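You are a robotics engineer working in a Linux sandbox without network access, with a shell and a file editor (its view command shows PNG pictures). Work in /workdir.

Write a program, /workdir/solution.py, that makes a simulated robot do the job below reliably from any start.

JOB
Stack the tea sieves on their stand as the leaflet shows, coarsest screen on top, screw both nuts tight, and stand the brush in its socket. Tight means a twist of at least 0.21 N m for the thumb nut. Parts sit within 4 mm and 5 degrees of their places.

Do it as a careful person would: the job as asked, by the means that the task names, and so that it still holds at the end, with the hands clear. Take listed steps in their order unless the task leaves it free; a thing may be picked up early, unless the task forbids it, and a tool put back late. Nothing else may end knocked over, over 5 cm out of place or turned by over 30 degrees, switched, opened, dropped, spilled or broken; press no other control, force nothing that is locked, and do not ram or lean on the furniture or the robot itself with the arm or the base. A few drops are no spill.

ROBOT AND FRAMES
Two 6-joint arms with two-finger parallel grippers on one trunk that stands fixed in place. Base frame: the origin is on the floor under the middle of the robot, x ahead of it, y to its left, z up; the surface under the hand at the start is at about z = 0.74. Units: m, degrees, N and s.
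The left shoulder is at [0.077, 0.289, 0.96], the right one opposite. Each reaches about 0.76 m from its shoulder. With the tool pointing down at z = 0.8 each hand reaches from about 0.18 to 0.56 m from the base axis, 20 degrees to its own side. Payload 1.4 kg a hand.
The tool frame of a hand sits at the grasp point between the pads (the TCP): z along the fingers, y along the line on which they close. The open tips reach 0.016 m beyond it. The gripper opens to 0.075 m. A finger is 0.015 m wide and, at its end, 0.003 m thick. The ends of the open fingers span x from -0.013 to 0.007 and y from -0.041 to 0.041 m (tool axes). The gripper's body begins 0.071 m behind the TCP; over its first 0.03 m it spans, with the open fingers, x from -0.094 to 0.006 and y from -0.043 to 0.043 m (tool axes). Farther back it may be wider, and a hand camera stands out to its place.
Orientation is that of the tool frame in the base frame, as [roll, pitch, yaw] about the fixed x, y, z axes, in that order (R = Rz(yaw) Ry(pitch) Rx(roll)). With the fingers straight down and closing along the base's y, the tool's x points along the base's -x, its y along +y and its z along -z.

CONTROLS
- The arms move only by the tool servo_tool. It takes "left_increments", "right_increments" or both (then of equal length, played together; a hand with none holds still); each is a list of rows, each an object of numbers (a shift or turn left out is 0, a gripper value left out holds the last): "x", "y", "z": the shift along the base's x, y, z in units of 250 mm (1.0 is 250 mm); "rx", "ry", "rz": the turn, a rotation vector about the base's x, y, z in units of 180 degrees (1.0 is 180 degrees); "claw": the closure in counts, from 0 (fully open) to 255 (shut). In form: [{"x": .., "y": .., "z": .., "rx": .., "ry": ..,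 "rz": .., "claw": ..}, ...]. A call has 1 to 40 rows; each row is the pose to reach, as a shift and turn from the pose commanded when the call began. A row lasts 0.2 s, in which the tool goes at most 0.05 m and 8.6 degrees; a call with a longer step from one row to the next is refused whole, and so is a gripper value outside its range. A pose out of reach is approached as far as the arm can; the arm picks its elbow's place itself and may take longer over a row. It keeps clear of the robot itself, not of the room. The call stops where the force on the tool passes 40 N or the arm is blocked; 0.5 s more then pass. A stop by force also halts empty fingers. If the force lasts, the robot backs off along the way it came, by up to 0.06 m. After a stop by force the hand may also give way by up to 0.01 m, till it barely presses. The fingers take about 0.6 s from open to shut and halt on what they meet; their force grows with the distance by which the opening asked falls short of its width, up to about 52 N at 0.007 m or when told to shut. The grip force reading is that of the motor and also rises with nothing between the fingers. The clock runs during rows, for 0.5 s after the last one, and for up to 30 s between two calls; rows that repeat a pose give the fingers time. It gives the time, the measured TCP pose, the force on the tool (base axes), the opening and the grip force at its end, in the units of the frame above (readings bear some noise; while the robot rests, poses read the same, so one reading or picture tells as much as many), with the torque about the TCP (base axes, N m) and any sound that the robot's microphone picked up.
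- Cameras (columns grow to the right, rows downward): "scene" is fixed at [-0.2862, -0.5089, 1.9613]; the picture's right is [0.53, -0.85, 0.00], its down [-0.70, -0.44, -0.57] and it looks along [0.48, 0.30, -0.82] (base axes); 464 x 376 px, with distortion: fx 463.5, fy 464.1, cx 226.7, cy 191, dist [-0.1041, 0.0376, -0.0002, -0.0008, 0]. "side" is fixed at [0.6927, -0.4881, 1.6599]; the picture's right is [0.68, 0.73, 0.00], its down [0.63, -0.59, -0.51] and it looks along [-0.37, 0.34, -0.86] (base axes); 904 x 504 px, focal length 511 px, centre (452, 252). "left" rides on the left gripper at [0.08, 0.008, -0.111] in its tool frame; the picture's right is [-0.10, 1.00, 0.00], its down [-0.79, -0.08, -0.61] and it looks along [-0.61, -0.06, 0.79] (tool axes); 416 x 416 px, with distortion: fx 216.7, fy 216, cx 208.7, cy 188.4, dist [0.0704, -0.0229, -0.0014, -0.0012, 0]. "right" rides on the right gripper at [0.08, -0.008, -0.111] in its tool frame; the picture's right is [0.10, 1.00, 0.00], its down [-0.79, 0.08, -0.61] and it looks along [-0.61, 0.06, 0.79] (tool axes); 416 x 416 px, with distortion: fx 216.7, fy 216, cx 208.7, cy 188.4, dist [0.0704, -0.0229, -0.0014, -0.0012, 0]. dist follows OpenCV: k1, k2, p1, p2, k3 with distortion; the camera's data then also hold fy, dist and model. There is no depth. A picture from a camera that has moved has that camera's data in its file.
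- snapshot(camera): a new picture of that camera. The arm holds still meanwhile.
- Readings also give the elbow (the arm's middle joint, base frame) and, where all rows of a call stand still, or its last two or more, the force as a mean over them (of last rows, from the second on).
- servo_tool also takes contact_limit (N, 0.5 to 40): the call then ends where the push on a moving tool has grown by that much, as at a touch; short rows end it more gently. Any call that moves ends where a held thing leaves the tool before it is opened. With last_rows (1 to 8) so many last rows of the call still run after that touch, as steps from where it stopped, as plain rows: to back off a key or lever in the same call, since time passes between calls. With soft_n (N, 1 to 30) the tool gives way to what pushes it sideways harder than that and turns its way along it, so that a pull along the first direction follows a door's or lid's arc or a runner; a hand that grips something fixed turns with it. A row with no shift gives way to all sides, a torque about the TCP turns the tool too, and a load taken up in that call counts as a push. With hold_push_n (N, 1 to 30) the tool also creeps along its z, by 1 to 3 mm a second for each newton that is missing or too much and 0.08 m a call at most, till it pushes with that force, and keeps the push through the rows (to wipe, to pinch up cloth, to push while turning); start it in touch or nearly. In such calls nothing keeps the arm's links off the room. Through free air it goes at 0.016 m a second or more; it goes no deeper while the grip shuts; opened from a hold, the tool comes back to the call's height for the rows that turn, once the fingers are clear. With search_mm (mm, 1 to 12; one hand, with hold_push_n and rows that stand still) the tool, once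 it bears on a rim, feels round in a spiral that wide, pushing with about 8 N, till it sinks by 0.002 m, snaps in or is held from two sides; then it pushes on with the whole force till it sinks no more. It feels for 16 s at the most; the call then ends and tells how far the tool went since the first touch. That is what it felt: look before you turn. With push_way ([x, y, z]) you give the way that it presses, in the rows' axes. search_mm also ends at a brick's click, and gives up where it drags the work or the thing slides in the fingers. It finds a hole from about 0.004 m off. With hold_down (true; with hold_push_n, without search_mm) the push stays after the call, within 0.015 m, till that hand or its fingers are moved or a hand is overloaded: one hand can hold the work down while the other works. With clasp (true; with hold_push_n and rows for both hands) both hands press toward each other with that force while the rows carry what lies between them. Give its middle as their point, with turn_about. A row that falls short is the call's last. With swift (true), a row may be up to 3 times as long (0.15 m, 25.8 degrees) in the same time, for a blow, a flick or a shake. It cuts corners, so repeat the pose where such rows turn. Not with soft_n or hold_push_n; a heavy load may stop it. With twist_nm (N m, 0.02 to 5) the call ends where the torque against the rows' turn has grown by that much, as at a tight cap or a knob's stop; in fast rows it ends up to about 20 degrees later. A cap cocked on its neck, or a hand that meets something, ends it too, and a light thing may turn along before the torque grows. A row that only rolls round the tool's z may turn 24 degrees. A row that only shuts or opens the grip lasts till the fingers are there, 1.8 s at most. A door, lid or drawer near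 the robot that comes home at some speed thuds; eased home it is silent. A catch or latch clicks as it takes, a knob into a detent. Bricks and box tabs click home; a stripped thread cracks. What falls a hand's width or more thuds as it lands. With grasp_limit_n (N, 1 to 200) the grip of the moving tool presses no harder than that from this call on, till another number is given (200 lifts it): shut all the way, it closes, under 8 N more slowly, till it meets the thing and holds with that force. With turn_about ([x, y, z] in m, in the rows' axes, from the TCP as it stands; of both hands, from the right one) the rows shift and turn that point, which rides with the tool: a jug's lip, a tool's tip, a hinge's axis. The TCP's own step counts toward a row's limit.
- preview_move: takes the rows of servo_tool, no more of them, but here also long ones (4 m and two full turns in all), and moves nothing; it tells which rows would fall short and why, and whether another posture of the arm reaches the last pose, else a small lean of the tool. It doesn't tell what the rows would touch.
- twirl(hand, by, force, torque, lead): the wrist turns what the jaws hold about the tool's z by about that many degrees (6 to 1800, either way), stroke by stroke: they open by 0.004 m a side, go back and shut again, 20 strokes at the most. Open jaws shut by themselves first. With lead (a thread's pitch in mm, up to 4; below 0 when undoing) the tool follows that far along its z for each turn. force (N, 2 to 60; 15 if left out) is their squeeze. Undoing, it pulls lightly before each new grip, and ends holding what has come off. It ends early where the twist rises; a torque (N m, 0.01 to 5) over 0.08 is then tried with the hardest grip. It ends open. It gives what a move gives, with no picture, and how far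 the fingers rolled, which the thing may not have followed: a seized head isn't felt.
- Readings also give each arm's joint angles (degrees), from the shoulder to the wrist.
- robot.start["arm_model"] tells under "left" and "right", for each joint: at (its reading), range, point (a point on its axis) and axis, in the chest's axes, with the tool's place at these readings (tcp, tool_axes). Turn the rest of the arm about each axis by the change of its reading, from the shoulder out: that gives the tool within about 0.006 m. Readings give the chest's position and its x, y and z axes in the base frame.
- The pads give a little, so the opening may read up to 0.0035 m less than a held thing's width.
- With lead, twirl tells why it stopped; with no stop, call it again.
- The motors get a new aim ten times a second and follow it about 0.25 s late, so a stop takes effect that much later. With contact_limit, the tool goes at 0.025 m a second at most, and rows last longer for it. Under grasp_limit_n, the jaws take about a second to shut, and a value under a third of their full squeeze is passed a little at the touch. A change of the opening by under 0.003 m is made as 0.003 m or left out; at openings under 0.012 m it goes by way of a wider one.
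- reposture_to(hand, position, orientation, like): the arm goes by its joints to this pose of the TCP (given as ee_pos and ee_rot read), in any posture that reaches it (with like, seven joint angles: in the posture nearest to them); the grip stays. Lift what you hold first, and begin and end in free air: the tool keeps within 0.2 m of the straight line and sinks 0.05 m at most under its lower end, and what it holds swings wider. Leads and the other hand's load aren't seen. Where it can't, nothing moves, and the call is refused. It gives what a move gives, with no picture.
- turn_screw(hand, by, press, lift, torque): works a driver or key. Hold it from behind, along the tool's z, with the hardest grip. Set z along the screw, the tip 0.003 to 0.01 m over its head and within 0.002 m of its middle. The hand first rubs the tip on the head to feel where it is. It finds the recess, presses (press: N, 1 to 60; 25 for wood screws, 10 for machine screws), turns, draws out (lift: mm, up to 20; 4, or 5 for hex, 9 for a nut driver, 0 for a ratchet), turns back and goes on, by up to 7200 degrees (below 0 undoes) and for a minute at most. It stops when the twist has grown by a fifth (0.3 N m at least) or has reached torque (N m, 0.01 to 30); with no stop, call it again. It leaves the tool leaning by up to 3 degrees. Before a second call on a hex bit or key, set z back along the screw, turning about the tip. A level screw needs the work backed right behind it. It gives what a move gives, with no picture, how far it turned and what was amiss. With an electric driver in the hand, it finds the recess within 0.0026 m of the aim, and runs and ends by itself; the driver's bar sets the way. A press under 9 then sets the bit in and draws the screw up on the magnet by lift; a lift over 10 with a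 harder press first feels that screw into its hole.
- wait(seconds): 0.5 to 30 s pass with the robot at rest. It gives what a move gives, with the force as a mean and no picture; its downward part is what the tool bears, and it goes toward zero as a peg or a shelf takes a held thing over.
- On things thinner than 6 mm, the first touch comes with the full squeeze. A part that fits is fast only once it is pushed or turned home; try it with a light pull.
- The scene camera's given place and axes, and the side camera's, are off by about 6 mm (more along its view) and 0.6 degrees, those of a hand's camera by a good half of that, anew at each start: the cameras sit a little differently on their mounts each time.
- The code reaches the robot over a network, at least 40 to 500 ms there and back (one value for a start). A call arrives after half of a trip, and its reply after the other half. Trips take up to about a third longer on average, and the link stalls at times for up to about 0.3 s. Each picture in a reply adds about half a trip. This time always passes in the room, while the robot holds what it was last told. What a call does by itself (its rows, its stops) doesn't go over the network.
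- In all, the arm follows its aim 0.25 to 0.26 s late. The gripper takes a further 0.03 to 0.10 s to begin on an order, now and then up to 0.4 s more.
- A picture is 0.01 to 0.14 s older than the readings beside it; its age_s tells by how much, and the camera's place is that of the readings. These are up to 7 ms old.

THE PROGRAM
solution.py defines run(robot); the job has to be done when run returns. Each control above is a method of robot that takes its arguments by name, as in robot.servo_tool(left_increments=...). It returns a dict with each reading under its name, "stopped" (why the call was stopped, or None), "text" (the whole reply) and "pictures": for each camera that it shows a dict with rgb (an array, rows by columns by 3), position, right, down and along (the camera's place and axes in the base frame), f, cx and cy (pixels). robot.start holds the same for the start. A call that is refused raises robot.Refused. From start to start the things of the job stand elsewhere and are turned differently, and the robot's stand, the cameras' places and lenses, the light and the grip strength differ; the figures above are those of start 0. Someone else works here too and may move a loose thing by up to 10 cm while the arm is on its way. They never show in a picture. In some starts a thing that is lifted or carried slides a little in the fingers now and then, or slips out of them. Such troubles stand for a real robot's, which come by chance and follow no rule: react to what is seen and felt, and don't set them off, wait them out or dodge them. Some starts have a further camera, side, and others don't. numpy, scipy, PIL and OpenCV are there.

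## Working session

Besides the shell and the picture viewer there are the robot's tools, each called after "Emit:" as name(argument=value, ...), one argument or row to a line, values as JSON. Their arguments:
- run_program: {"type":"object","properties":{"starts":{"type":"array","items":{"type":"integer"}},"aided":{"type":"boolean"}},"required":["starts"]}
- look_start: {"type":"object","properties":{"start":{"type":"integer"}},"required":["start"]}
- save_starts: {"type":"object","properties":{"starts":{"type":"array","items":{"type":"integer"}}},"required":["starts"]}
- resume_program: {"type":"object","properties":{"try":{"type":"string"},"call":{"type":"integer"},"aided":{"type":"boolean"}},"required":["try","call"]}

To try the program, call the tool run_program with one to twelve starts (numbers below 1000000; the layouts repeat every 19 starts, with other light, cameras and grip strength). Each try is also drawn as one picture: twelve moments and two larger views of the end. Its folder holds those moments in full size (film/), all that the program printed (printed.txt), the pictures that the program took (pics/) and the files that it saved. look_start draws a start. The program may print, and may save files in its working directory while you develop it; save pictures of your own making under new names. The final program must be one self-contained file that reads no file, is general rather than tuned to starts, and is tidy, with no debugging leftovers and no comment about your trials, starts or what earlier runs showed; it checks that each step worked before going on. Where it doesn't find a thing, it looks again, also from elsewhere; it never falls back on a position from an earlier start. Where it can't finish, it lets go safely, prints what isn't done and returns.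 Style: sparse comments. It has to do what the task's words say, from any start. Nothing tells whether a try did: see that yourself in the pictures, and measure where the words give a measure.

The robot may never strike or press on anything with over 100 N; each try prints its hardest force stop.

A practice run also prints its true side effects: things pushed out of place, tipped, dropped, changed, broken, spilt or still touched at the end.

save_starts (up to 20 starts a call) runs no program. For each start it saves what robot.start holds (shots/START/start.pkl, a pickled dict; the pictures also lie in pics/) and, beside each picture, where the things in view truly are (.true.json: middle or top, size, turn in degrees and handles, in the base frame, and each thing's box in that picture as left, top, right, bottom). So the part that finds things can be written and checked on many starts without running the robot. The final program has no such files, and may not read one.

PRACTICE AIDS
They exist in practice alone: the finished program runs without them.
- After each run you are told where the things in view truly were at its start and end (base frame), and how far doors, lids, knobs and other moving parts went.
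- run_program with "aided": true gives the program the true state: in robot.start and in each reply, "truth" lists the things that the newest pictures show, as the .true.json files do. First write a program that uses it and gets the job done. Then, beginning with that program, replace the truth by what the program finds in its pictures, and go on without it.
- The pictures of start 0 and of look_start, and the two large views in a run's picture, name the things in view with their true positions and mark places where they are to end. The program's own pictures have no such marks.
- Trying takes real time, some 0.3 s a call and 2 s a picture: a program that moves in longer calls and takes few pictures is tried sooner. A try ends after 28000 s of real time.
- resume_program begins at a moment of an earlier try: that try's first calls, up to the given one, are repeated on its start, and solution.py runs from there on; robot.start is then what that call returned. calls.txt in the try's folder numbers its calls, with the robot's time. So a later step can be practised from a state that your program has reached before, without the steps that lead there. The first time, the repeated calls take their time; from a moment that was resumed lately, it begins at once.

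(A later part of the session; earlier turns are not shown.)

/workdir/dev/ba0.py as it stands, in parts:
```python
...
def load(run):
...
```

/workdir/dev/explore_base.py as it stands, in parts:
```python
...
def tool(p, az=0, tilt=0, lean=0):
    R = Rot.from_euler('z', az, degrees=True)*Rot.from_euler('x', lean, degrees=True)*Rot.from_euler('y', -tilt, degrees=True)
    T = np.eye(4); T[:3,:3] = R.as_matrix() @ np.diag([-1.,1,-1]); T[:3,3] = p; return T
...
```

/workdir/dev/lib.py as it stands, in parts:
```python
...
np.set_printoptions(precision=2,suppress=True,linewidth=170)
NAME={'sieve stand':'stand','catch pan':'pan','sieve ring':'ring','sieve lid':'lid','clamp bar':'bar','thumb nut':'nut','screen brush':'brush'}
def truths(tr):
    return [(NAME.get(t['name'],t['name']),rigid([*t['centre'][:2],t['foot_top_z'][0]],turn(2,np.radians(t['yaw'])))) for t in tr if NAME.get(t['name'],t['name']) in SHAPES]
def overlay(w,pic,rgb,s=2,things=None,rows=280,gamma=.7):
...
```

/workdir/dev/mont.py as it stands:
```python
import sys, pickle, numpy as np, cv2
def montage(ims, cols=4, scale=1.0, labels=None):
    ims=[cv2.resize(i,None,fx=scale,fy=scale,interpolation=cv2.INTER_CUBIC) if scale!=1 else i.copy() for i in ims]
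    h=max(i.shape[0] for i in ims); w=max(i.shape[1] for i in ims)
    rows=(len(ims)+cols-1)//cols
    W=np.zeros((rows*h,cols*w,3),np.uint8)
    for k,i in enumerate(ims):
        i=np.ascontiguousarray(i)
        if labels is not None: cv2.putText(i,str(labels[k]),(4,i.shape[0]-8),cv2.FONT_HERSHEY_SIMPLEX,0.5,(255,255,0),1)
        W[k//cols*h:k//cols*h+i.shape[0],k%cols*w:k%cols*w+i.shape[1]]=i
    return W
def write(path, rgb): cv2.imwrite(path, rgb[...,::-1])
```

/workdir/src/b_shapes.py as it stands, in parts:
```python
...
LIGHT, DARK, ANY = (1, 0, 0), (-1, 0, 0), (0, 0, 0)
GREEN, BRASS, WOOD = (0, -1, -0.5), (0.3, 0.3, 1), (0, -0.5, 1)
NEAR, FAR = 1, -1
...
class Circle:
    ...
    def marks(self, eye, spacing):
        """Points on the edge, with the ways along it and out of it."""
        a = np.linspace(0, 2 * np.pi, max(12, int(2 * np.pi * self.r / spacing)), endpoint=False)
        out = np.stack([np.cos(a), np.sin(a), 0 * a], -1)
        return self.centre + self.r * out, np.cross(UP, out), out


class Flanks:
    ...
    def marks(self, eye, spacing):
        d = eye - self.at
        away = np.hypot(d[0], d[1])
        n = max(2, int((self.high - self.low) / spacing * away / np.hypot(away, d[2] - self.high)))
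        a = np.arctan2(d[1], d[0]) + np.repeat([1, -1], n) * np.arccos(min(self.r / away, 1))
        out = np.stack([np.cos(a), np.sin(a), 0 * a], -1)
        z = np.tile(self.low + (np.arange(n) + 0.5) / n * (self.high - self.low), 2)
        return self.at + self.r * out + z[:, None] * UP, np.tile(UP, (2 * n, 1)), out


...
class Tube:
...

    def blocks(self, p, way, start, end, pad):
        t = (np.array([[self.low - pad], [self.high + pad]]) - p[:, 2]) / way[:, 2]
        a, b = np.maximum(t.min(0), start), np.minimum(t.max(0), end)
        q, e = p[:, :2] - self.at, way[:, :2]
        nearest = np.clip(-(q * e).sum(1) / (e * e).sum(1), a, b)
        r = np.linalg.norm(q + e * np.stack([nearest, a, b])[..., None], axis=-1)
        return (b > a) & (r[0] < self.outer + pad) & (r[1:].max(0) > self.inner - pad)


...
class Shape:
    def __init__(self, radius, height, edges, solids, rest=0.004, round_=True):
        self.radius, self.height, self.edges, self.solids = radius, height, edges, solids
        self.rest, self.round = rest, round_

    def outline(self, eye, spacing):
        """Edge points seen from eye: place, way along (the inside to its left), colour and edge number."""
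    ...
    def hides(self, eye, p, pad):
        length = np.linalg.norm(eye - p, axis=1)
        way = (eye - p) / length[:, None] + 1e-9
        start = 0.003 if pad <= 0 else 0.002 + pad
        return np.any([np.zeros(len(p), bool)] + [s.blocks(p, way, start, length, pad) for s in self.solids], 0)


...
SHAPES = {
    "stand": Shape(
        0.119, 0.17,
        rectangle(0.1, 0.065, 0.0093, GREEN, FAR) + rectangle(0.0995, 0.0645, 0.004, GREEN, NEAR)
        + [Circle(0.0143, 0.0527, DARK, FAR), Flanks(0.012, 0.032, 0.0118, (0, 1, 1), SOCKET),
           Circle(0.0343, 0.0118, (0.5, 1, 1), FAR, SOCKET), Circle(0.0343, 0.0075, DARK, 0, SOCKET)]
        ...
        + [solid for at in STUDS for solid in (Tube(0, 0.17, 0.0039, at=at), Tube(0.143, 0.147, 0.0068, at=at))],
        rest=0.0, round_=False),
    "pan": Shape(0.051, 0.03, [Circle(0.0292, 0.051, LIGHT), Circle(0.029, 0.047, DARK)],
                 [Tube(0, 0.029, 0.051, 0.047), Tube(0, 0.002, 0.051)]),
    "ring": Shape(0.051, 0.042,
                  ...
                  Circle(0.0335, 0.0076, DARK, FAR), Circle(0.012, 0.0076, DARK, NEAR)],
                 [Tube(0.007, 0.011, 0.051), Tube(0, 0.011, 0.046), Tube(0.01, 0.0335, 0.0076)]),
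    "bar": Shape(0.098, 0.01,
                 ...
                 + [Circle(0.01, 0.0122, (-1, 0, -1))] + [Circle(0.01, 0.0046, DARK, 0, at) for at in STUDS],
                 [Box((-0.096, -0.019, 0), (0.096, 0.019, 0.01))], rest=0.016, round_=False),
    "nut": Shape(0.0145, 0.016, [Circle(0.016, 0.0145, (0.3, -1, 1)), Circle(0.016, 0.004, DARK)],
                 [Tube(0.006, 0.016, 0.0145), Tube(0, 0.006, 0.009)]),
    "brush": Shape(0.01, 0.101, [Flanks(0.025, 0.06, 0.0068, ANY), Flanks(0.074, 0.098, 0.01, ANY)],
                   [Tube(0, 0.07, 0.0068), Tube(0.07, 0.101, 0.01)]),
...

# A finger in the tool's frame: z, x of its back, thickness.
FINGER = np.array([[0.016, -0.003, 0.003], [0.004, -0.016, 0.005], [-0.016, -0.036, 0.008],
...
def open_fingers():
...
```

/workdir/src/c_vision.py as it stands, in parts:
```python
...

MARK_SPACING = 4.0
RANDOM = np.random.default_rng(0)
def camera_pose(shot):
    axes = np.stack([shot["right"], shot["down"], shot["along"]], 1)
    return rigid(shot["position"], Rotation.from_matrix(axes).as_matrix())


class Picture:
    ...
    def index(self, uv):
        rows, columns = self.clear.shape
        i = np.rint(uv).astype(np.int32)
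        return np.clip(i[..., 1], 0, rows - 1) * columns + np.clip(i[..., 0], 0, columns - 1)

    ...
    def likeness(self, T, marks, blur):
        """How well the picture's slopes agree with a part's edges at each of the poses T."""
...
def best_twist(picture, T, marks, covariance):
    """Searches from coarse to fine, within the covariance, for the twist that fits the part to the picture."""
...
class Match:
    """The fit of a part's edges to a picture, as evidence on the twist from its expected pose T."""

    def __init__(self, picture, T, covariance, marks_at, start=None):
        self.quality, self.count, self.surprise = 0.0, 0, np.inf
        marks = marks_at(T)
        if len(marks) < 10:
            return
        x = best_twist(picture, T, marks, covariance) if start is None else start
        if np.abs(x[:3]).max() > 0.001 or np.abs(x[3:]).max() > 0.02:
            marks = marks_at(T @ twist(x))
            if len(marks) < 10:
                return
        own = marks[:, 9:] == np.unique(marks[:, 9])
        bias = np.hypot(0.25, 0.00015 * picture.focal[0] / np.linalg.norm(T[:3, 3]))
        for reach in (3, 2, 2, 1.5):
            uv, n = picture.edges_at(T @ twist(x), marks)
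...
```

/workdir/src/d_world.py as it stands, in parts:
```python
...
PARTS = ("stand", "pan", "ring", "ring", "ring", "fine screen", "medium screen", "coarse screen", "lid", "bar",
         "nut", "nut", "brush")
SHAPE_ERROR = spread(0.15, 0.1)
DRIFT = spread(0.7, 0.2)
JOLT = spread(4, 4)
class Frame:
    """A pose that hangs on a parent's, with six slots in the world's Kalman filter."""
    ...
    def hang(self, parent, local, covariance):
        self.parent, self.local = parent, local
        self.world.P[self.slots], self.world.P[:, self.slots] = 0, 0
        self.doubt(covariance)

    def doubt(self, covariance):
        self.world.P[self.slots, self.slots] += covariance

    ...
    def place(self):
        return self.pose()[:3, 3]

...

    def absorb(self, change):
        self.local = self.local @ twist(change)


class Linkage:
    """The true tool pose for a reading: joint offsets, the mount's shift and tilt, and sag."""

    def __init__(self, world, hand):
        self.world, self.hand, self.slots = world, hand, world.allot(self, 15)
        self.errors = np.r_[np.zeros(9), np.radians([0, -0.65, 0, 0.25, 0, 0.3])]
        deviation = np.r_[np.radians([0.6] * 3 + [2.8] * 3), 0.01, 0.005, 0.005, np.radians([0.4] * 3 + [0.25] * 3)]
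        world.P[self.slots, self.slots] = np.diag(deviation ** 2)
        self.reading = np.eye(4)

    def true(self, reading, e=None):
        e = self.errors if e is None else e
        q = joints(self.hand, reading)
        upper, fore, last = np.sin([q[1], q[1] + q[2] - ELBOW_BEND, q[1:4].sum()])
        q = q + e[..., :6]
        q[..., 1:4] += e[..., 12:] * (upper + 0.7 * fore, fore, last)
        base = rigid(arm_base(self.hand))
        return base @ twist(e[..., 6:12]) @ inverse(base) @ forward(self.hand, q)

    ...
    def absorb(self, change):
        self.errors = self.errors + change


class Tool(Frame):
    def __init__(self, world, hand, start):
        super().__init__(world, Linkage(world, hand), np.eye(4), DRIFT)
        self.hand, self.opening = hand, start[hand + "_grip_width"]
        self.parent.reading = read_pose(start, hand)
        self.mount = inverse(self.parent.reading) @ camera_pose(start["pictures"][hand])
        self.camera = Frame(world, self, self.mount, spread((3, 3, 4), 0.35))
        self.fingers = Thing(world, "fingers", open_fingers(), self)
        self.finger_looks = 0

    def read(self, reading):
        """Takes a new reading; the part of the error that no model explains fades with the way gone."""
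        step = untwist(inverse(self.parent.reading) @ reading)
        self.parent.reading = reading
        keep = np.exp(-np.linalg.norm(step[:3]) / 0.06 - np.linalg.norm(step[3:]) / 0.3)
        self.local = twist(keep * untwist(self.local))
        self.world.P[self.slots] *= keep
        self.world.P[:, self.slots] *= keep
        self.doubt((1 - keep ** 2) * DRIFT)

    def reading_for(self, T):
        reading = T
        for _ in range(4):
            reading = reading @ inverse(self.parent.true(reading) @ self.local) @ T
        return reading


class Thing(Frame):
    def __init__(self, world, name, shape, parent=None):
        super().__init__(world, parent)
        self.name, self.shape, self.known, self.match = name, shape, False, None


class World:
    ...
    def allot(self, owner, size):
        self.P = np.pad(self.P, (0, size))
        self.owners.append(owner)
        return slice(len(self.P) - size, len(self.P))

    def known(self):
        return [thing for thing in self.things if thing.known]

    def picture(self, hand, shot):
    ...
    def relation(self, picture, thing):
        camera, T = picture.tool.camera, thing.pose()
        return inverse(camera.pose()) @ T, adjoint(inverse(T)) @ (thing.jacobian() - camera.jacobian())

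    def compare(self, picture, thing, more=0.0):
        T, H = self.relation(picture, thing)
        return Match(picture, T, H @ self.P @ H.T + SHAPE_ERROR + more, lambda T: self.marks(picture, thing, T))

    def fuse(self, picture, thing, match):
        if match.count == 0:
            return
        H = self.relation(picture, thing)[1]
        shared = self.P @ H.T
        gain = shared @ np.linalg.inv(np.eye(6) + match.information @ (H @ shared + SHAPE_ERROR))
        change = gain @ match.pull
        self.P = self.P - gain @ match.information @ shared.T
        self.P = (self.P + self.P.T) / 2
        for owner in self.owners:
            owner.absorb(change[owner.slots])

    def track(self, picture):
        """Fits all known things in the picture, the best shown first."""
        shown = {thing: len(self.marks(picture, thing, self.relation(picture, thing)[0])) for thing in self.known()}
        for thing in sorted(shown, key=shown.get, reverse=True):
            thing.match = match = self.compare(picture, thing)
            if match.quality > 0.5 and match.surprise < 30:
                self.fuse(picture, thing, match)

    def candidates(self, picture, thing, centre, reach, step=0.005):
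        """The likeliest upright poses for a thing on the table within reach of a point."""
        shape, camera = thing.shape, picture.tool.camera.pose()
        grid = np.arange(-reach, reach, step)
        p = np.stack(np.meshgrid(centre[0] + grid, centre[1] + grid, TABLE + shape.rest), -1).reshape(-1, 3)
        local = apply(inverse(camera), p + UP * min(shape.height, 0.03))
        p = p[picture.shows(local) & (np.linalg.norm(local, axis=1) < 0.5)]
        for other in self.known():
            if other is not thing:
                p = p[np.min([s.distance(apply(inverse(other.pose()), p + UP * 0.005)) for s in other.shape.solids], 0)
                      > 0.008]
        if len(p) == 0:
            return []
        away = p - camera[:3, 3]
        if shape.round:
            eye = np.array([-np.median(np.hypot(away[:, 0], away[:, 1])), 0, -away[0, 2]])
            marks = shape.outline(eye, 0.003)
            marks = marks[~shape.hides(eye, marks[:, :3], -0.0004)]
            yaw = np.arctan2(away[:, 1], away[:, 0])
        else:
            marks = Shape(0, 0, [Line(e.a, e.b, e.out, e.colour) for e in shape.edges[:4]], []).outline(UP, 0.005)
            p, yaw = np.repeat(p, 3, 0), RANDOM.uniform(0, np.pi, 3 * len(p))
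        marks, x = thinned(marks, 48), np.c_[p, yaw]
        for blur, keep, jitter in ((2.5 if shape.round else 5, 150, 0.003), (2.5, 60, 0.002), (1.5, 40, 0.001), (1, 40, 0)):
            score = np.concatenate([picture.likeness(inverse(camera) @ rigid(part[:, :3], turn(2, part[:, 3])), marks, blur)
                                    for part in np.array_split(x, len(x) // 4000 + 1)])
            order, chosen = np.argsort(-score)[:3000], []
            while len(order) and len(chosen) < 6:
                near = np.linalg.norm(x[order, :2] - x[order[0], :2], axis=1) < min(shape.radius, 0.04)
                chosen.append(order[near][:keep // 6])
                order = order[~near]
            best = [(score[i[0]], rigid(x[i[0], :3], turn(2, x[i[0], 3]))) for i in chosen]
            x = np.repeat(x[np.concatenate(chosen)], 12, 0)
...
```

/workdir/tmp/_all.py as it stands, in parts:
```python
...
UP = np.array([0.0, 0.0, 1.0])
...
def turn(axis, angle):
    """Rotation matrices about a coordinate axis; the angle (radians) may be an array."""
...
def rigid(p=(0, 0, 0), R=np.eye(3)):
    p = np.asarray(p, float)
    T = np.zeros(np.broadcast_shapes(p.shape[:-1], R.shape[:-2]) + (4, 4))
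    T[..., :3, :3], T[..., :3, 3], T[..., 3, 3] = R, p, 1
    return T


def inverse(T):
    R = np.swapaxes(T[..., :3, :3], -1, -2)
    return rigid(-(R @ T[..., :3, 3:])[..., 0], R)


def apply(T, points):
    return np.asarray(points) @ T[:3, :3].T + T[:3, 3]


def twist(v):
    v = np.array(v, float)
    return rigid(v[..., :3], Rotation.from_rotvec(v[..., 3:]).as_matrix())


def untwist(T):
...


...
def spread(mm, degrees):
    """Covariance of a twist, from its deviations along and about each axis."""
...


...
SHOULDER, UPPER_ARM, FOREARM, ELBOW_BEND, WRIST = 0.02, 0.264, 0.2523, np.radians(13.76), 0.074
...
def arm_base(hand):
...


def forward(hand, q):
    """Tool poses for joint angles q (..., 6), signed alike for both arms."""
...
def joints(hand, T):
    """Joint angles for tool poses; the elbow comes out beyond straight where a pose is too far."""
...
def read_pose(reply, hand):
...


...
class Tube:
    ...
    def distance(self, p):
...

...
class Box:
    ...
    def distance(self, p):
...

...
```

```bash
cd /workdir
python - <<'EOF'
s=open('/workdir/src/b_shapes.py').read()
s=s.replace('''    def __init__(self, radius, height, edges, solids, rest=0.004, round_=True):
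        self.radius, self.height, self.edges, self.solids = radius, height, edges, solids
        self.rest, self.round = rest, round_
''','''    """Edges and solids of a part; rest is its height over the table at first, sure a convincing likeness."""

    def __init__(self, radius, height, edges, solids, rest=0.004, sure=0.42, round_=True):
        self.radius, self.height, self.edges, self.solids = radius, height, edges, solids
        self.rest, self.sure, self.round = rest, sure, round_
''')
s=s.replace('''        n = max(2, int((self.high''','''        n = max(3, int((self.high''')
s=s.replace('''    def blocks(self, p, way, start, end, pad):
        t = (np.array([[self.low''','''    def balls(self):
        if self.outer < 0.012:
            return np.array([(*self.at, z, self.outer) for z in np.arange(self.low + self.outer, self.high, 0.008)])
        return np.array([(self.outer * np.cos(a), self.outer * np.sin(a), z, 0) for z in (self.low, self.high)
                         for a in np.arange(0, 2 * np.pi, 0.012 / self.outer)])

    def blocks(self, p, way, start, end, pad):
        t = (np.array([[self.low''')
s=s.replace('''    def blocks(self, p, way, start, end, pad):
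        t = np.stack([self.low - pad''','''    def balls(self):
        r = (self.high[2] - self.low[2]) / 2
        x, y = (np.linspace(self.low[k] + r, self.high[k] - r, n) for k, n in ((0, 19), (1, 3)))
        return np.array([(a, b, self.low[2] + r, r) for a in x for b in y])

    def blocks(self, p, way, start, end, pad):
        t = np.stack([self.low - pad''')
s=s.replace("rest=0.0, round_=False","rest=0.0, sure=0.28, round_=False").replace("rest=0.016, round_=False","rest=0.016, sure=0.33, round_=False")
s=s.replace("Tube(0.01, 0.0335, 0.0076)])","Tube(0.01, 0.0335, 0.0076)], sure=0.5)")
s=s.replace("Tube(0, 0.002, 0.051)])","Tube(0, 0.002, 0.051)], sure=0.38)")
s=s.replace("GREEN, BRASS, WOOD = (0, -1, -0.5), (0.3, 0.3, 1), (0, -0.5, 1)","GREEN, WOOD, BROWN = (0, -1, -0.5), (0, -0.5, 1), (-0.4, 0.1, 1)")
a=s.index('    "brush": Shape'); b=s.index('# A finger')
s=s[:a]+'''    "brush": Shape(0.01, 0.101, [Flanks(0.002, 0.03, 0.0068, BROWN), Flanks(0.03, 0.06, 0.0068, BROWN),
                                 Circle(0.0005, 0.0065, BROWN, NEAR), Flanks(0.063, 0.074, 0.0075, ANY)],
                   [Tube(0, 0.075, 0.0068), Tube(0.075, 0.101, 0.0095)]),
    "brush in holder": Shape(
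        0.012, 0.101,
        [Flanks(0.028, 0.06, 0.0068, BROWN), Flanks(0.002, 0.019, 0.012, WOOD), Circle(0.02, 0.012, WOOD, FAR),
         Circle(0.0, 0.012, WOOD, NEAR), Circle(0.02, 0.0072, DARK, NEAR)],
        [Tube(0, 0.075, 0.0068), Tube(0.075, 0.101, 0.0095), Tube(0, 0.02, 0.012)]),
}

'''+s[b:]
open('/workdir/src/b_shapes.py','w').write(s)
s=open('/workdir/src/c_vision.py').read()
s=s.replace("MARK_SPACING = 4.0","MARK_SPACING = 3.5")
s=s.replace("self.quality, self.count, self.surprise = 0.0, 0, np.inf","self.quality, self.likeness, self.count, self.surprise = 0.0, 0.0, 0, np.inf")
s=s.replace("def __init__(self, picture, T, covariance, marks_at, start=None):","def __init__(self, picture, T, covariance, marks_at):")
s=s.replace("x = best_twist(picture, T, marks, covariance) if start is None else start","x = best_twist(picture, T, marks, covariance)")
s+='''
    def chi_square(self, covariance):
        """How much worse the edges fit if the pose is held to the given covariance."""
        x = covariance @ np.linalg.solve(np.eye(6) + self.information @ covariance, self.pull)
        d = x - self.twist
        return float(x @ np.linalg.solve(covariance, x) + d @ self.information @ d)
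'''
open('/workdir/src/c_vision.py','w').write(s)

s=open('/workdir/src/d_world.py').read()
s=s.replace('"nut", "nut", "brush")','"nut", "nut", "brush in holder")')
a=s.index('    def true(self, reading'); b=s.index('    def absorb(self, change):\n        self.errors')
s=s[:a]+'''    def bends(self, q, e):
        upper, fore, last = np.sin([q[..., 1], q[..., 1] + q[..., 2] - ELBOW_BEND, q[..., 1:4].sum(-1)])
        sag = e[..., 12:] * np.stack([upper + 0.7 * fore, fore, last], -1)
        return e[..., :6] + sag @ np.eye(6)[1:4]

    def mount(self, e):
        base = rigid(arm_base(self.hand))
        return base @ twist(e[..., 6:12]) @ inverse(base)

    def pose(self, e=None):
        e = self.errors if e is None else e
        return self.mount(e) @ forward(self.hand, self.q + self.bends(self.q, e))

    def joints_for(self, T):
        q = joints(self.hand, inverse(self.mount(self.errors)) @ T)
        return q - self.bends(q - self.errors[:6], self.errors)

    def jacobian(self):
        J = np.zeros((6, len(self.world.P)))
        J[:, self.slots] = untwist(self.pose(self.errors + 1e-5 * np.eye(15)) @ inverse(self.pose())).T / 1e-5
        return J

'''+s[b:]
s=s.replace("    def __init__(self, world, hand):\n        self.world, self.hand, self.slots = world, hand, world.allot(self, 15)","    def __init__(self, world, hand, reading):\n        self.world, self.hand, self.slots = world, hand, world.allot(self, 15)")
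s=s.replace("        self.reading = np.eye(4)\n","        self.q = joints(hand, reading)\n")
a=s.index('class Tool(Frame)'); b=s.index('class Thing(')
s=s[:a]+'''class Tool(Frame):
    def __init__(self, world, hand, start):
        self.hand, self.reading, self.opening = hand, read_pose(start, hand), start[hand + "_grip_width"]
        super().__init__(world, Linkage(world, hand, self.reading), np.eye(4), DRIFT)
        self.mount = inverse(self.reading) @ camera_pose(start["pictures"][hand])
        self.camera = Frame(world, self, self.mount, spread((3, 3, 4), 0.35))
        self.fingers = Thing(world, "fingers", open_fingers(), self)
        self.finger_looks = 0

    def read(self, reading):
        """Takes a new reading; the part of the error that no model explains fades with the way gone."""
        step = untwist(inverse(self.reading) @ reading)
        self.reading, self.parent.q = reading, joints(self.hand, reading)
        keep = np.exp(-np.linalg.norm(step[:3]) / 0.06 - np.linalg.norm(step[3:]) / 0.3)
        self.local = twist(keep * untwist(self.local))
        self.world.P[self.slots] *= keep
        self.world.P[:, self.slots] *= keep
        self.doubt((1 - keep ** 2) * DRIFT)

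    def joints_for(self, T):
        return self.parent.joints_for(T @ inverse(self.local))


'''+s[b:]
s=s.replace("        self.name, self.shape, self.known, self.match = name, shape, False, None\n",
'''        self.name, self.shape = name, shape
        self.known = self.ever = self.seen = self.missed = False
        self.match = None

    def move_to(self, parent, covariance):
        self.hang(parent, inverse(parent.pose()) @ self.pose() if parent else self.pose(), covariance)
''')
a=s.index('    def compare(self'); b=s.index('    def fuse(')
s=s[:a]+'''    def expected(self, picture, thing):
        T, H = self.relation(picture, thing)
        return T, H @ self.P @ H.T + SHAPE_ERROR

    def compare(self, picture, thing, more=0.0):
        T, covariance = self.expected(picture, thing)
        return Match(picture, T, covariance + more, lambda T: self.marks(picture, thing, T))

    def share_shown(self, picture, thing):
        """The share of a thing's outline that is in the picture and not behind something else."""
        T = self.relation(picture, thing)[0]
        eye = inverse(T)[:3, 3]
        if T[2, 3] < 0 or np.linalg.norm(eye) > 0.5:
            return 0.0
        whole = thing.shape.outline(eye, MARK_SPACING * np.linalg.norm(eye) / picture.focal[0])
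        return len(self.marks(picture, thing, T)) / max(1, np.sum(~thing.shape.hides(eye, whole[:, :3], -0.0004)))

'''+s[b:]
a=s.index('    def track(self'); b=s.index('    def candidates(')
s=s[:a]+'''    def track(self, picture):
        """Fits all known things in the picture, the stand first, and notes which are not where they were."""
        shown = {thing: self.share_shown(picture, thing) for thing in self.known()}
        for thing in self.things:
            thing.seen, thing.missed, thing.match = False, False, None
        for thing in sorted(shown, key=lambda thing: -shown[thing] * thing.shape.radius):
            if shown[thing] < 0.12:
                continue
            match = self.compare(picture, thing)
            if match.count and (match.quality < 0.8 or match.surprise > 20) and shown[thing] > 0.3:
                jolted = self.compare(picture, thing, JOLT)
                if (jolted.quality > max(match.quality + 0.05 * (match.surprise < 20) - 0.02, 0.7)
                        and jolted.likeness > 0.6 * thing.shape.sure):
                    match = jolted
                    if match.chi_square(self.expected(picture, thing)[1]) > 20:
                        thing.doubt(JOLT)
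                    match.surprise = 0
            thing.match = match
            thing.seen = match.quality > 0.6 and match.surprise < 30 and match.likeness > 0.4 * thing.shape.sure
            thing.missed = not thing.seen and shown[thing] > 0.6 and match.count >= 15
            if thing.seen:
                self.fuse(picture, thing, match)

    def discover(self, picture):
        """Looks over the whole picture for the things that aren't known."""
        absent = set()
        for thing in sorted(self.things, key=lambda thing: thing.name == "pan"):
            if not thing.known and thing.shape not in absent and (self.stand.ever or thing is self.stand):
                if not self.recognise(picture, thing):
                    absent.add(thing.shape)

    def recognise(self, picture, thing):
        shape, before = thing.shape, thing.local
        step = 0.003 if shape.radius < 0.02 else 0.005 if shape.round else 0.007
        wide = 4 if shape.round else 12
        covariance = spread((wide, wide, 3 if thing.ever else 0.7), (0.3, 0.3, 0 if shape.round else 5))
        found = []
        for score, T in self.candidates(picture, thing, picture.tool.place(), 0.3, step)[:4]:
            for yaw in (0, np.pi) if thing is self.stand else (0,):
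                thing.hang(None, T @ rigid(R=turn(2, yaw)), covariance)
                match = self.compare(picture, thing) if score > 0.3 * shape.sure else None
                if (match and match.quality > 0.85 and match.likeness > shape.sure and match.count >= 15
                        and self.share_shown(picture, thing) > 0.6 and not self.is_ring(picture, thing)):
                    found.append((match.likeness + match.quality, thing.local, match))
        if not found:
            thing.hang(None, before, covariance)
            return False
        _, T, thing.match = max(found, key=lambda entry: entry[0])
        thing.hang(None, T, covariance)
        self.fuse(picture, thing, thing.match)
        thing.known = thing.ever = thing.seen = True
        return True

    def is_ring(self, picture, thing):
        """Whether what looks like the pan shows a ring's ledge."""
        if thing.name != "pan":
            return False
        shape, thing.shape = thing.shape, SHAPES["ring"]
        match = self.compare(picture, thing, spread((10, 10, 0), 0))
        thing.shape = shape
        return match.quality > 0.85 and match.likeness > SHAPES["ring"].sure

'''+s[b:]
open('/workdir/src/d_world.py','w').write(s)
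EOF
sed -i "s/'screen brush':'brush'/'screen brush':'brush in holder'/" dev/lib.py
cat > dev/t5.py <<'EOF'
exec(open('/workdir/dev/lib.py').read())
def errors(w,tr):
    E=tr[0][1]@inverse(w.stand.pose()); out=[]
    for t in w.things:
        if not t.known: out.append(t.name+':?'); continue
        p=apply(E,t.place()); out.append('%.1f'%(1e3*min(np.linalg.norm(p-T[:3,3]) for n,T in tr if n==t.name)))
    return ' '.join(out)
for s in sys.argv[1:]:
    L=pickle.load(open(f'runs/004_start{s}/log.pkl','rb')); w=World(L[0][2]); tr=truths(L[0][2]['truth'])
    snaps=[(e[1]['camera'],e[2]['pictures'][e[1]['camera']]) for e in L if e[0]=='snapshot']; t0=time.time(); msg=[]
    for k in (4,5,12,13,0,1,2,3,6,7,8,9,10,11):
        h,shot=snaps[k]; pic=w.picture(h,shot); w.track(pic); n=len(w.known()); w.discover(pic)
        msg.append(str(len(w.known()))+''.join(f'[{t.name} q{t.match.quality:.2f} l{t.match.likeness:.2f} s{t.match.surprise:.0f} n{t.match.count}{"!" if t.missed else ""}]' for t in w.things if t.match and t.match.count and not t.seen))
    print(s,round(time.time()-t0),' '.join(msg)); print('    ',errors(w,tr),'| stand',(w.stand.place()-tr[0][1][:3,3])*1e3)
EOF
OMP_NUM_THREADS=1 python dev/t5.py 0 2 3 5 8 9 16 17
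```

```text
0 9 3 4 8 11 11 13 13 13 13 13 13 13 13 13
     0.0 1.1 0.8 0.8 0.8 1.4 1.8 1.4 1.3 0.9 0.6 0.3 0.5 | stand [ 3.94 -3.3  -0.78]
2 6 4 6 11 12 12 12 13 13 13 13 13 13 13 13
     0.0 0.9 1.1 1.1 1.1 1.6 1.1 1.0 2.1 0.4 0.6 0.7 1.0 | stand [-0.2  10.66  0.09]
3 9 3 7 10 11 11 11 12 12 12 12 12 12 12 12
     0.0 3.6 2.6 2.6 2.6 2.6 2.3 1.5 2.5 1.0 1.1 1.2 brush in holder:? | stand [-19.8   -4.46  -0.78]
5 6 8 11 11 12 12 12 12 12 13 13 13 13 13 13
     0.0 1.6 1.6 1.6 1.6 2.2 1.7 1.1 1.8 1.0 1.6 1.9 1.7 | stand [ 1.09  3.44 -0.73]
8 6 5 7 11 11 11 12 13 13 13 13 13 13 13 13
     0.0 2.5 2.1 2.1 2.1 2.3 1.8 1.4 1.9 1.1 1.3 0.9 1.8 | stand [-16.6    3.46  -0.26]
9 7 8 9 10 12 12 12 12 13 13 13 13 13 13 13
     0.0 3.5 2.1 2.1 2.1 3.1 1.9 2.6 3.2 0.6 1.2 1.0 1.6 | stand [ 2.31 -9.03 -0.5 ]
16 13 2 3[coarse screen q0.84 l0.15 s4 n38] 8 11[medium screen q0.12 l0.12 s0 n63!][coarse screen q0.11 l0.07 s1 n70!] 11[bar q0.09 l0.05 s7 n55!][nut q0.20 l0.12 s3 n24!] 11[medium screen q0.18 l0.02 s1 n59!][coarse screen q0.16 l0.12 s10 n65!] 11 11[medium screen q0.15 l0.09 s2 n63!][coarse screen q0.07 l0.13 s3 n28] 11 11[medium screen q0.00 l-0.20 s0 n15] 11 11 11 11
     0.0 1.9 1.8 1.8 1.8 8.4 7.0 6.0 9.6 3.3 3.2 nut:? brush in holder:? | stand [41.47 18.74  0.51]
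17 8 7 8 8 10 10 11 12 13 13 13 13 13 13 13
     0.0 3.3 2.4 2.7 2.8 1.8 1.4 1.4 1.4 1.3 1.1 1.1 1.7 | stand [ 2.55  6.93 -1.37]
```

```bash
cd /workdir; cat > dev/t6.py <<'EOF'
exec(open('/workdir/dev/lib.py').read())
s=sys.argv[1]
L=pickle.load(open(f'runs/004_start{s}/log.pkl','rb')); w=World(L[0][2]); tr=truths(L[0][2]['truth'])
snaps=[(e[1]['camera'],e[2]['pictures'][e[1]['camera']]) for e in L if e[0]=='snapshot']; ims=[]
for k in (4,5,12,13):
    h,shot=snaps[k]; pic=w.picture(h,shot); w.track(pic); w.discover(pic); ims.append(overlay(w,pic,shot['rgb'],2))
    print([(t.name,t.place()[:2].round(3).tolist(),round(t.match.quality,2),round(t.match.likeness,2),round(t.match.surprise,1)) for t in w.known() if t.match], np.degrees(w.tools[h].parent.errors[:6]))
write('tmp/a.png',montage(ims,2))
EOF
OMP_NUM_THREADS=1 python dev/t6.py 16
```

```text
[('stand', [0.471, 0.121], 0.9, 0.39, 1.7), ('coarse screen', [0.32, -0.172], 0.98, 0.67, 11.8)] [ 0.47  0.04  0.04 -1.09 -2.95 -2.33]
[('stand', [0.473, 0.116], 0.94, 0.33, 15.4), ('bar', [0.278, 0.031], 0.95, 0.56, 0.6)] [ 0.15  0.55  0.05 -1.37 -0.22 -4.54]
[('stand', [0.48, 0.113], 0.96, 0.41, 2.9), ('pan', [0.424, 0.406], 0.99, 0.5, 0.0), ('ring', [0.424, 0.274], 1.0, 0.59, 0.3), ('ring', [0.424, 0.273], 1.0, 0.6, 0.2), ('ring', [0.424, 0.273], 1.0, 0.6, 0.1), ('medium screen', [0.439, -0.164], 1.0, 0.73, 0.5), ('coarse screen', [0.313, -0.173], 1.0, 0.76, 0.1), ('bar', [0.281, 0.038], 0.96, 0.45, 4.0)] [ 0.41  0.18 -0.05 -1.19 -1.95  0.67]
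[('stand', [0.48, 0.112], 0.94, 0.35, 1.3), ('fine screen', [0.322, -0.298], 0.99, 0.66, 0.1), ('medium screen', [0.438, -0.164], 0.98, 0.72, 0.4), ('coarse screen', [0.313, -0.173], 1.0, 0.72, 0.5), ('lid', [0.446, -0.289], 1.0, 0.72, 0.5), ('bar', [0.281, 0.038], 0.95, 0.5, 1.8), ('nut', [0.226, 0.04], 1.0, 0.42, 0.0)] [ 0.53  0.48 -0.06 -0.62  0.82 -1.8 ]
```

View /workdir/tmp/a.png

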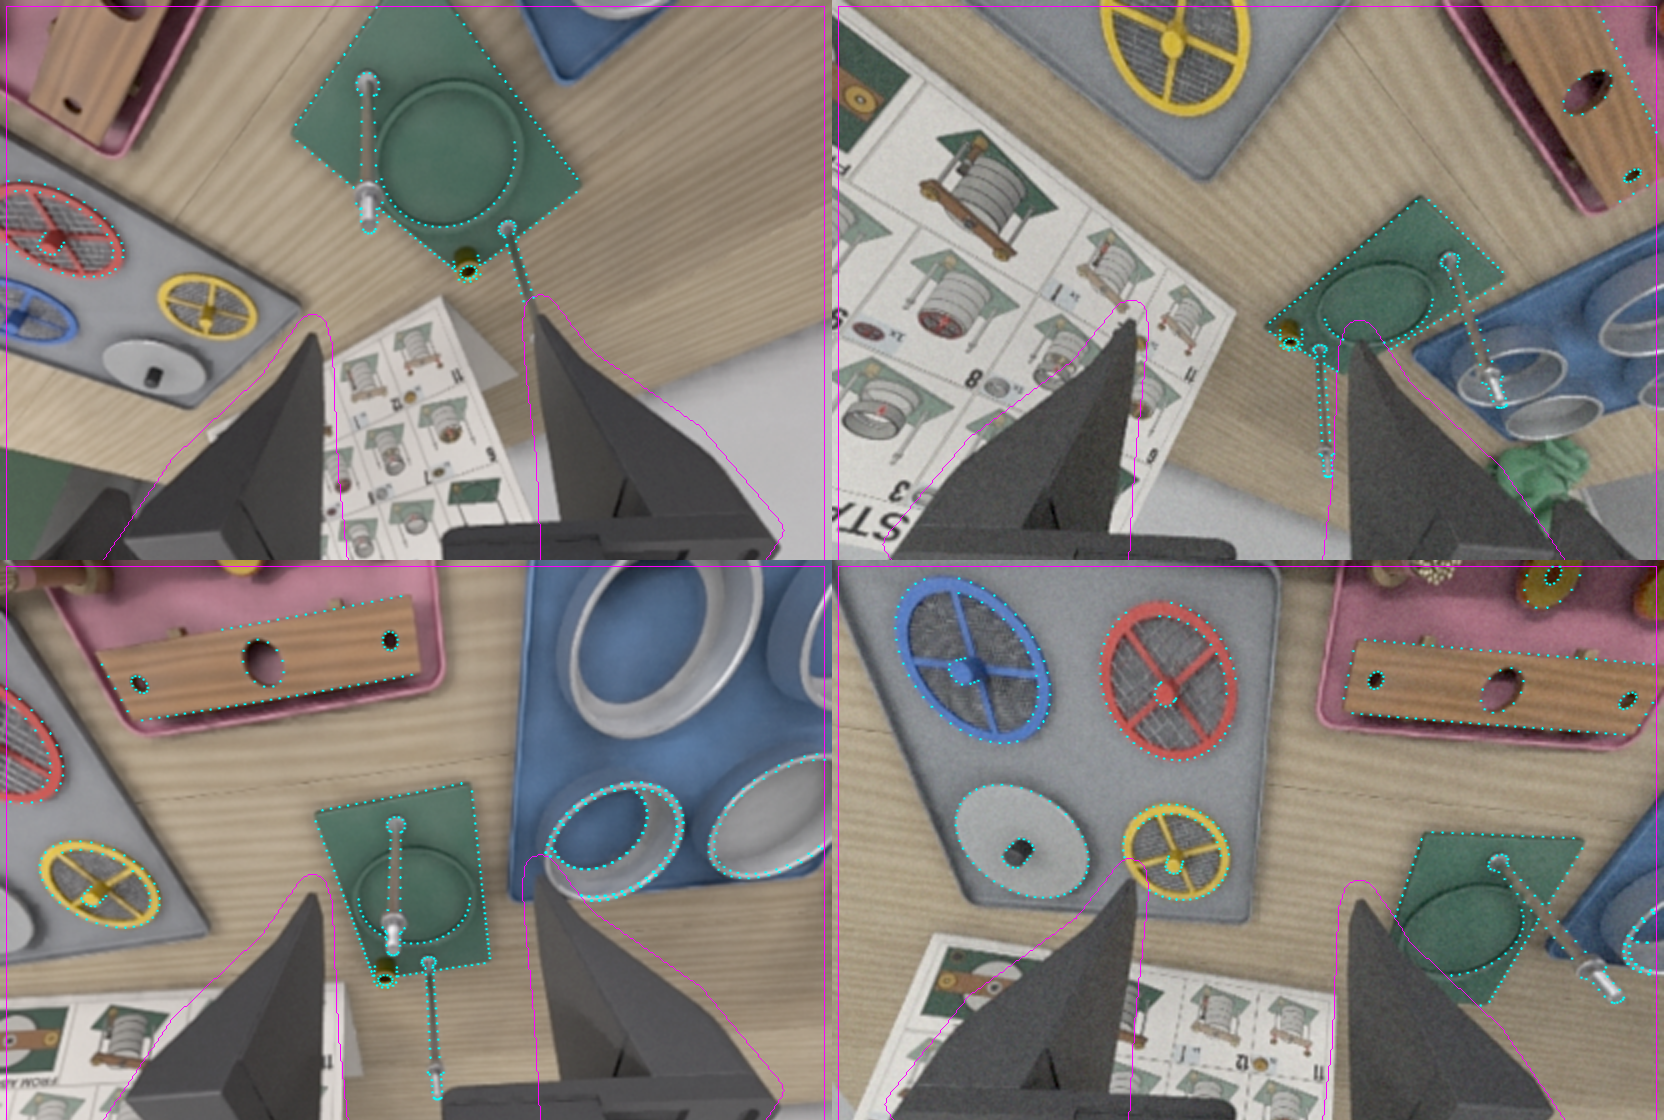

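```bash
cd /workdir; python - <<'EOF'
s=open('/workdir/src/d_world.py').read()
a=s.index('    def fuse('); b=s.index('    def track(')
s=s[:a]+'''    def fuse(self, picture, thing, match):
        """An iterated Kalman update with a match."""
        if match.count == 0:
            return
        done = np.zeros(len(self.P))
        for _ in range(3):
            T, H = self.relation(picture, thing)
            shared = self.P @ H.T
            gain = shared @ np.linalg.inv(np.eye(6) + match.information @ (H @ shared + SHAPE_ERROR))
            change = gain @ (match.pull - match.information @ (untwist(inverse(match.expected) @ T) - H @ done))
            for owner in self.owners:
                owner.absorb((change - done)[owner.slots])
            small, done = np.abs(change - done).max() < 0.002, change
            if small:
                break
        self.P = self.P - gain @ match.information @ shared.T
        self.P = (self.P + self.P.T) / 2

'''+s[b:]
s=s.replace('''        thing.hang(None, T, covariance)
        self.fuse''','''        thing.hang(None, T, covariance + spread((100, 100, 0), (0, 0, 0 if shape.round else 30)))
        self.fuse''')
s=s.replace('''            if other is not thing:
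                p = p[np.min([s.distance(apply(inverse(other.pose()), p + UP * 0.005)) for s in other.shape.solids], 0)
                      > 0.008]
''','''            if other.parent is None:
                local = apply(inverse(other.pose()), p + UP * 0.005)
                p = p[np.hypot(local[:, 0], local[:, 1]) > other.shape.radius if other.shape.round
                      else other.shape.solids[0].distance(local) > 0.005]
''')
open('/workdir/src/d_world.py','w').write(s)
s=open('/workdir/src/c_vision.py').read()
s=s.replace("        marks = marks_at(T)\n","        self.expected, marks = T, marks_at(T)\n")
open('/workdir/src/c_vision.py','w').write(s)
s=open('/workdir/dev/t5.py').read()
s=s.replace("msg.append(str(len(w.known()))","Q.extend((t.name,t.match.quality,t.match.likeness,t.match.surprise) for t in w.things if t.seen); msg.append(str(len(w.known()))").replace("for s in sys.argv","Q=[]\nfor s in sys.argv")
s+='''
for n in dict.fromkeys(PARTS):
    A=np.array([q[1:] for q in Q if q[0]==n]); print(n,len(A),np.percentile(A[:,0],[2,10,50]),np.percentile(A[:,1],[2,10,50]),np.percentile(A[:,2],[50,90,99]))
'''
open('/workdir/dev/t5.py','w').write(s)
EOF
OMP_NUM_THREADS=1 python dev/t5.py 0 2 3 5 8 9 16 17
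```

```text
0 9 4 5 8 11 11 13 13 13 13 13 13 13 13 13
     0.0 0.7 0.6 0.5 0.4 1.2 1.4 1.3 1.1 0.7 0.6 0.3 0.3 | stand [11.14 -1.35 -0.44]
2 8 5 6 9 10 10 10 13 13 13 13 13 13 13 13
     0.0 0.9 1.1 0.9 1.4 1.7 1.2 1.1 2.2 0.2 0.5 0.6 0.7 | stand [ 7.64 -1.41 -0.12]
3 11 3 7 8 9 10 10 11 11 11 11 11 11 12 12
     0.0 3.2 2.3 3.0 2.2 3.3 2.4 2.1 2.9 1.2 1.3 1.4 brush in holder:? | stand [-10.19  -1.12  -0.15]
5 8 5 9 9 10 11 11 12 12 13 13 13 13 13 13
     0.0 1.5 1.5 1.6 1.7 2.3 1.9 1.2 1.8 1.0 2.0 1.7 1.7 | stand [ 1.46  0.39 -0.62]
8 7 5 8 10 10 10 10 13 13 13 13 13 13 13 13
     0.0 2.9 2.1 2.9 2.2 2.5 2.0 1.7 2.5 1.1 1.2 0.9 1.7 | stand [ 4.77  2.39 -0.28]
9 9 8 9 10 12 12 12 12 13 13 13 13 13 13 13
     0.0 4.7 3.1 3.2 3.2 2.8 1.5 2.2 2.7 0.3 1.3 1.1 1.3 | stand [-5.18  1.49 -0.66]
16 10 2 4 7 10 12 12 12 12 12 12 12 12 12 12
     0.0 1.8 1.4 1.4 2.8 2.4 2.3 2.0 2.5 1.5 1.7 1.5 brush in holder:? | stand [ 2.41  0.88 -0.28]
17 9 5 6 8 10 10 11 12 13 13 13 13 13 13 13
     0.0 3.4 2.7 2.4 2.8 1.5 1.0 1.3 1.2 0.6 1.3 1.4 0.9 | stand [ 4.56 -6.47 -0.68]
stand 52 [0.82 0.88 0.93] [0.3  0.32 0.38] [ 1.73  6.56 11.62]
pan 24 [0.94 0.96 1.  ] [0.36 0.4  0.5 ] [0.43 5.61 8.25]
ring 100 [0.78 0.92 0.99] [0.43 0.5  0.57] [ 0.38  1.69 16.23]
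fine screen 34 [0.96 0.97 1.  ] [0.61 0.63 0.67] [ 0.43  2.41 27.49]
medium screen 46 [0.95 0.97 0.99] [0.67 0.69 0.72] [ 0.47  3.72 25.06]
coarse screen 50 [0.94 0.97 1.  ] [0.67 0.69 0.72] [ 0.35  1.21 25.38]
lid 37 [1. 1. 1.] [0.65 0.66 0.68] [ 0.88  9.15 12.35]
bar 63 [0.84 0.88 0.94] [0.38 0.42 0.48] [ 1.02  4.82 13.11]
nut 92 [0.92 0.96 1.  ] [0.41 0.45 0.54] [0.1  0.39 1.03]
brush in holder 29 [0.96 0.96 1.  ] [0.38 0.4  0.44] [0.46 1.66 5.06]
```

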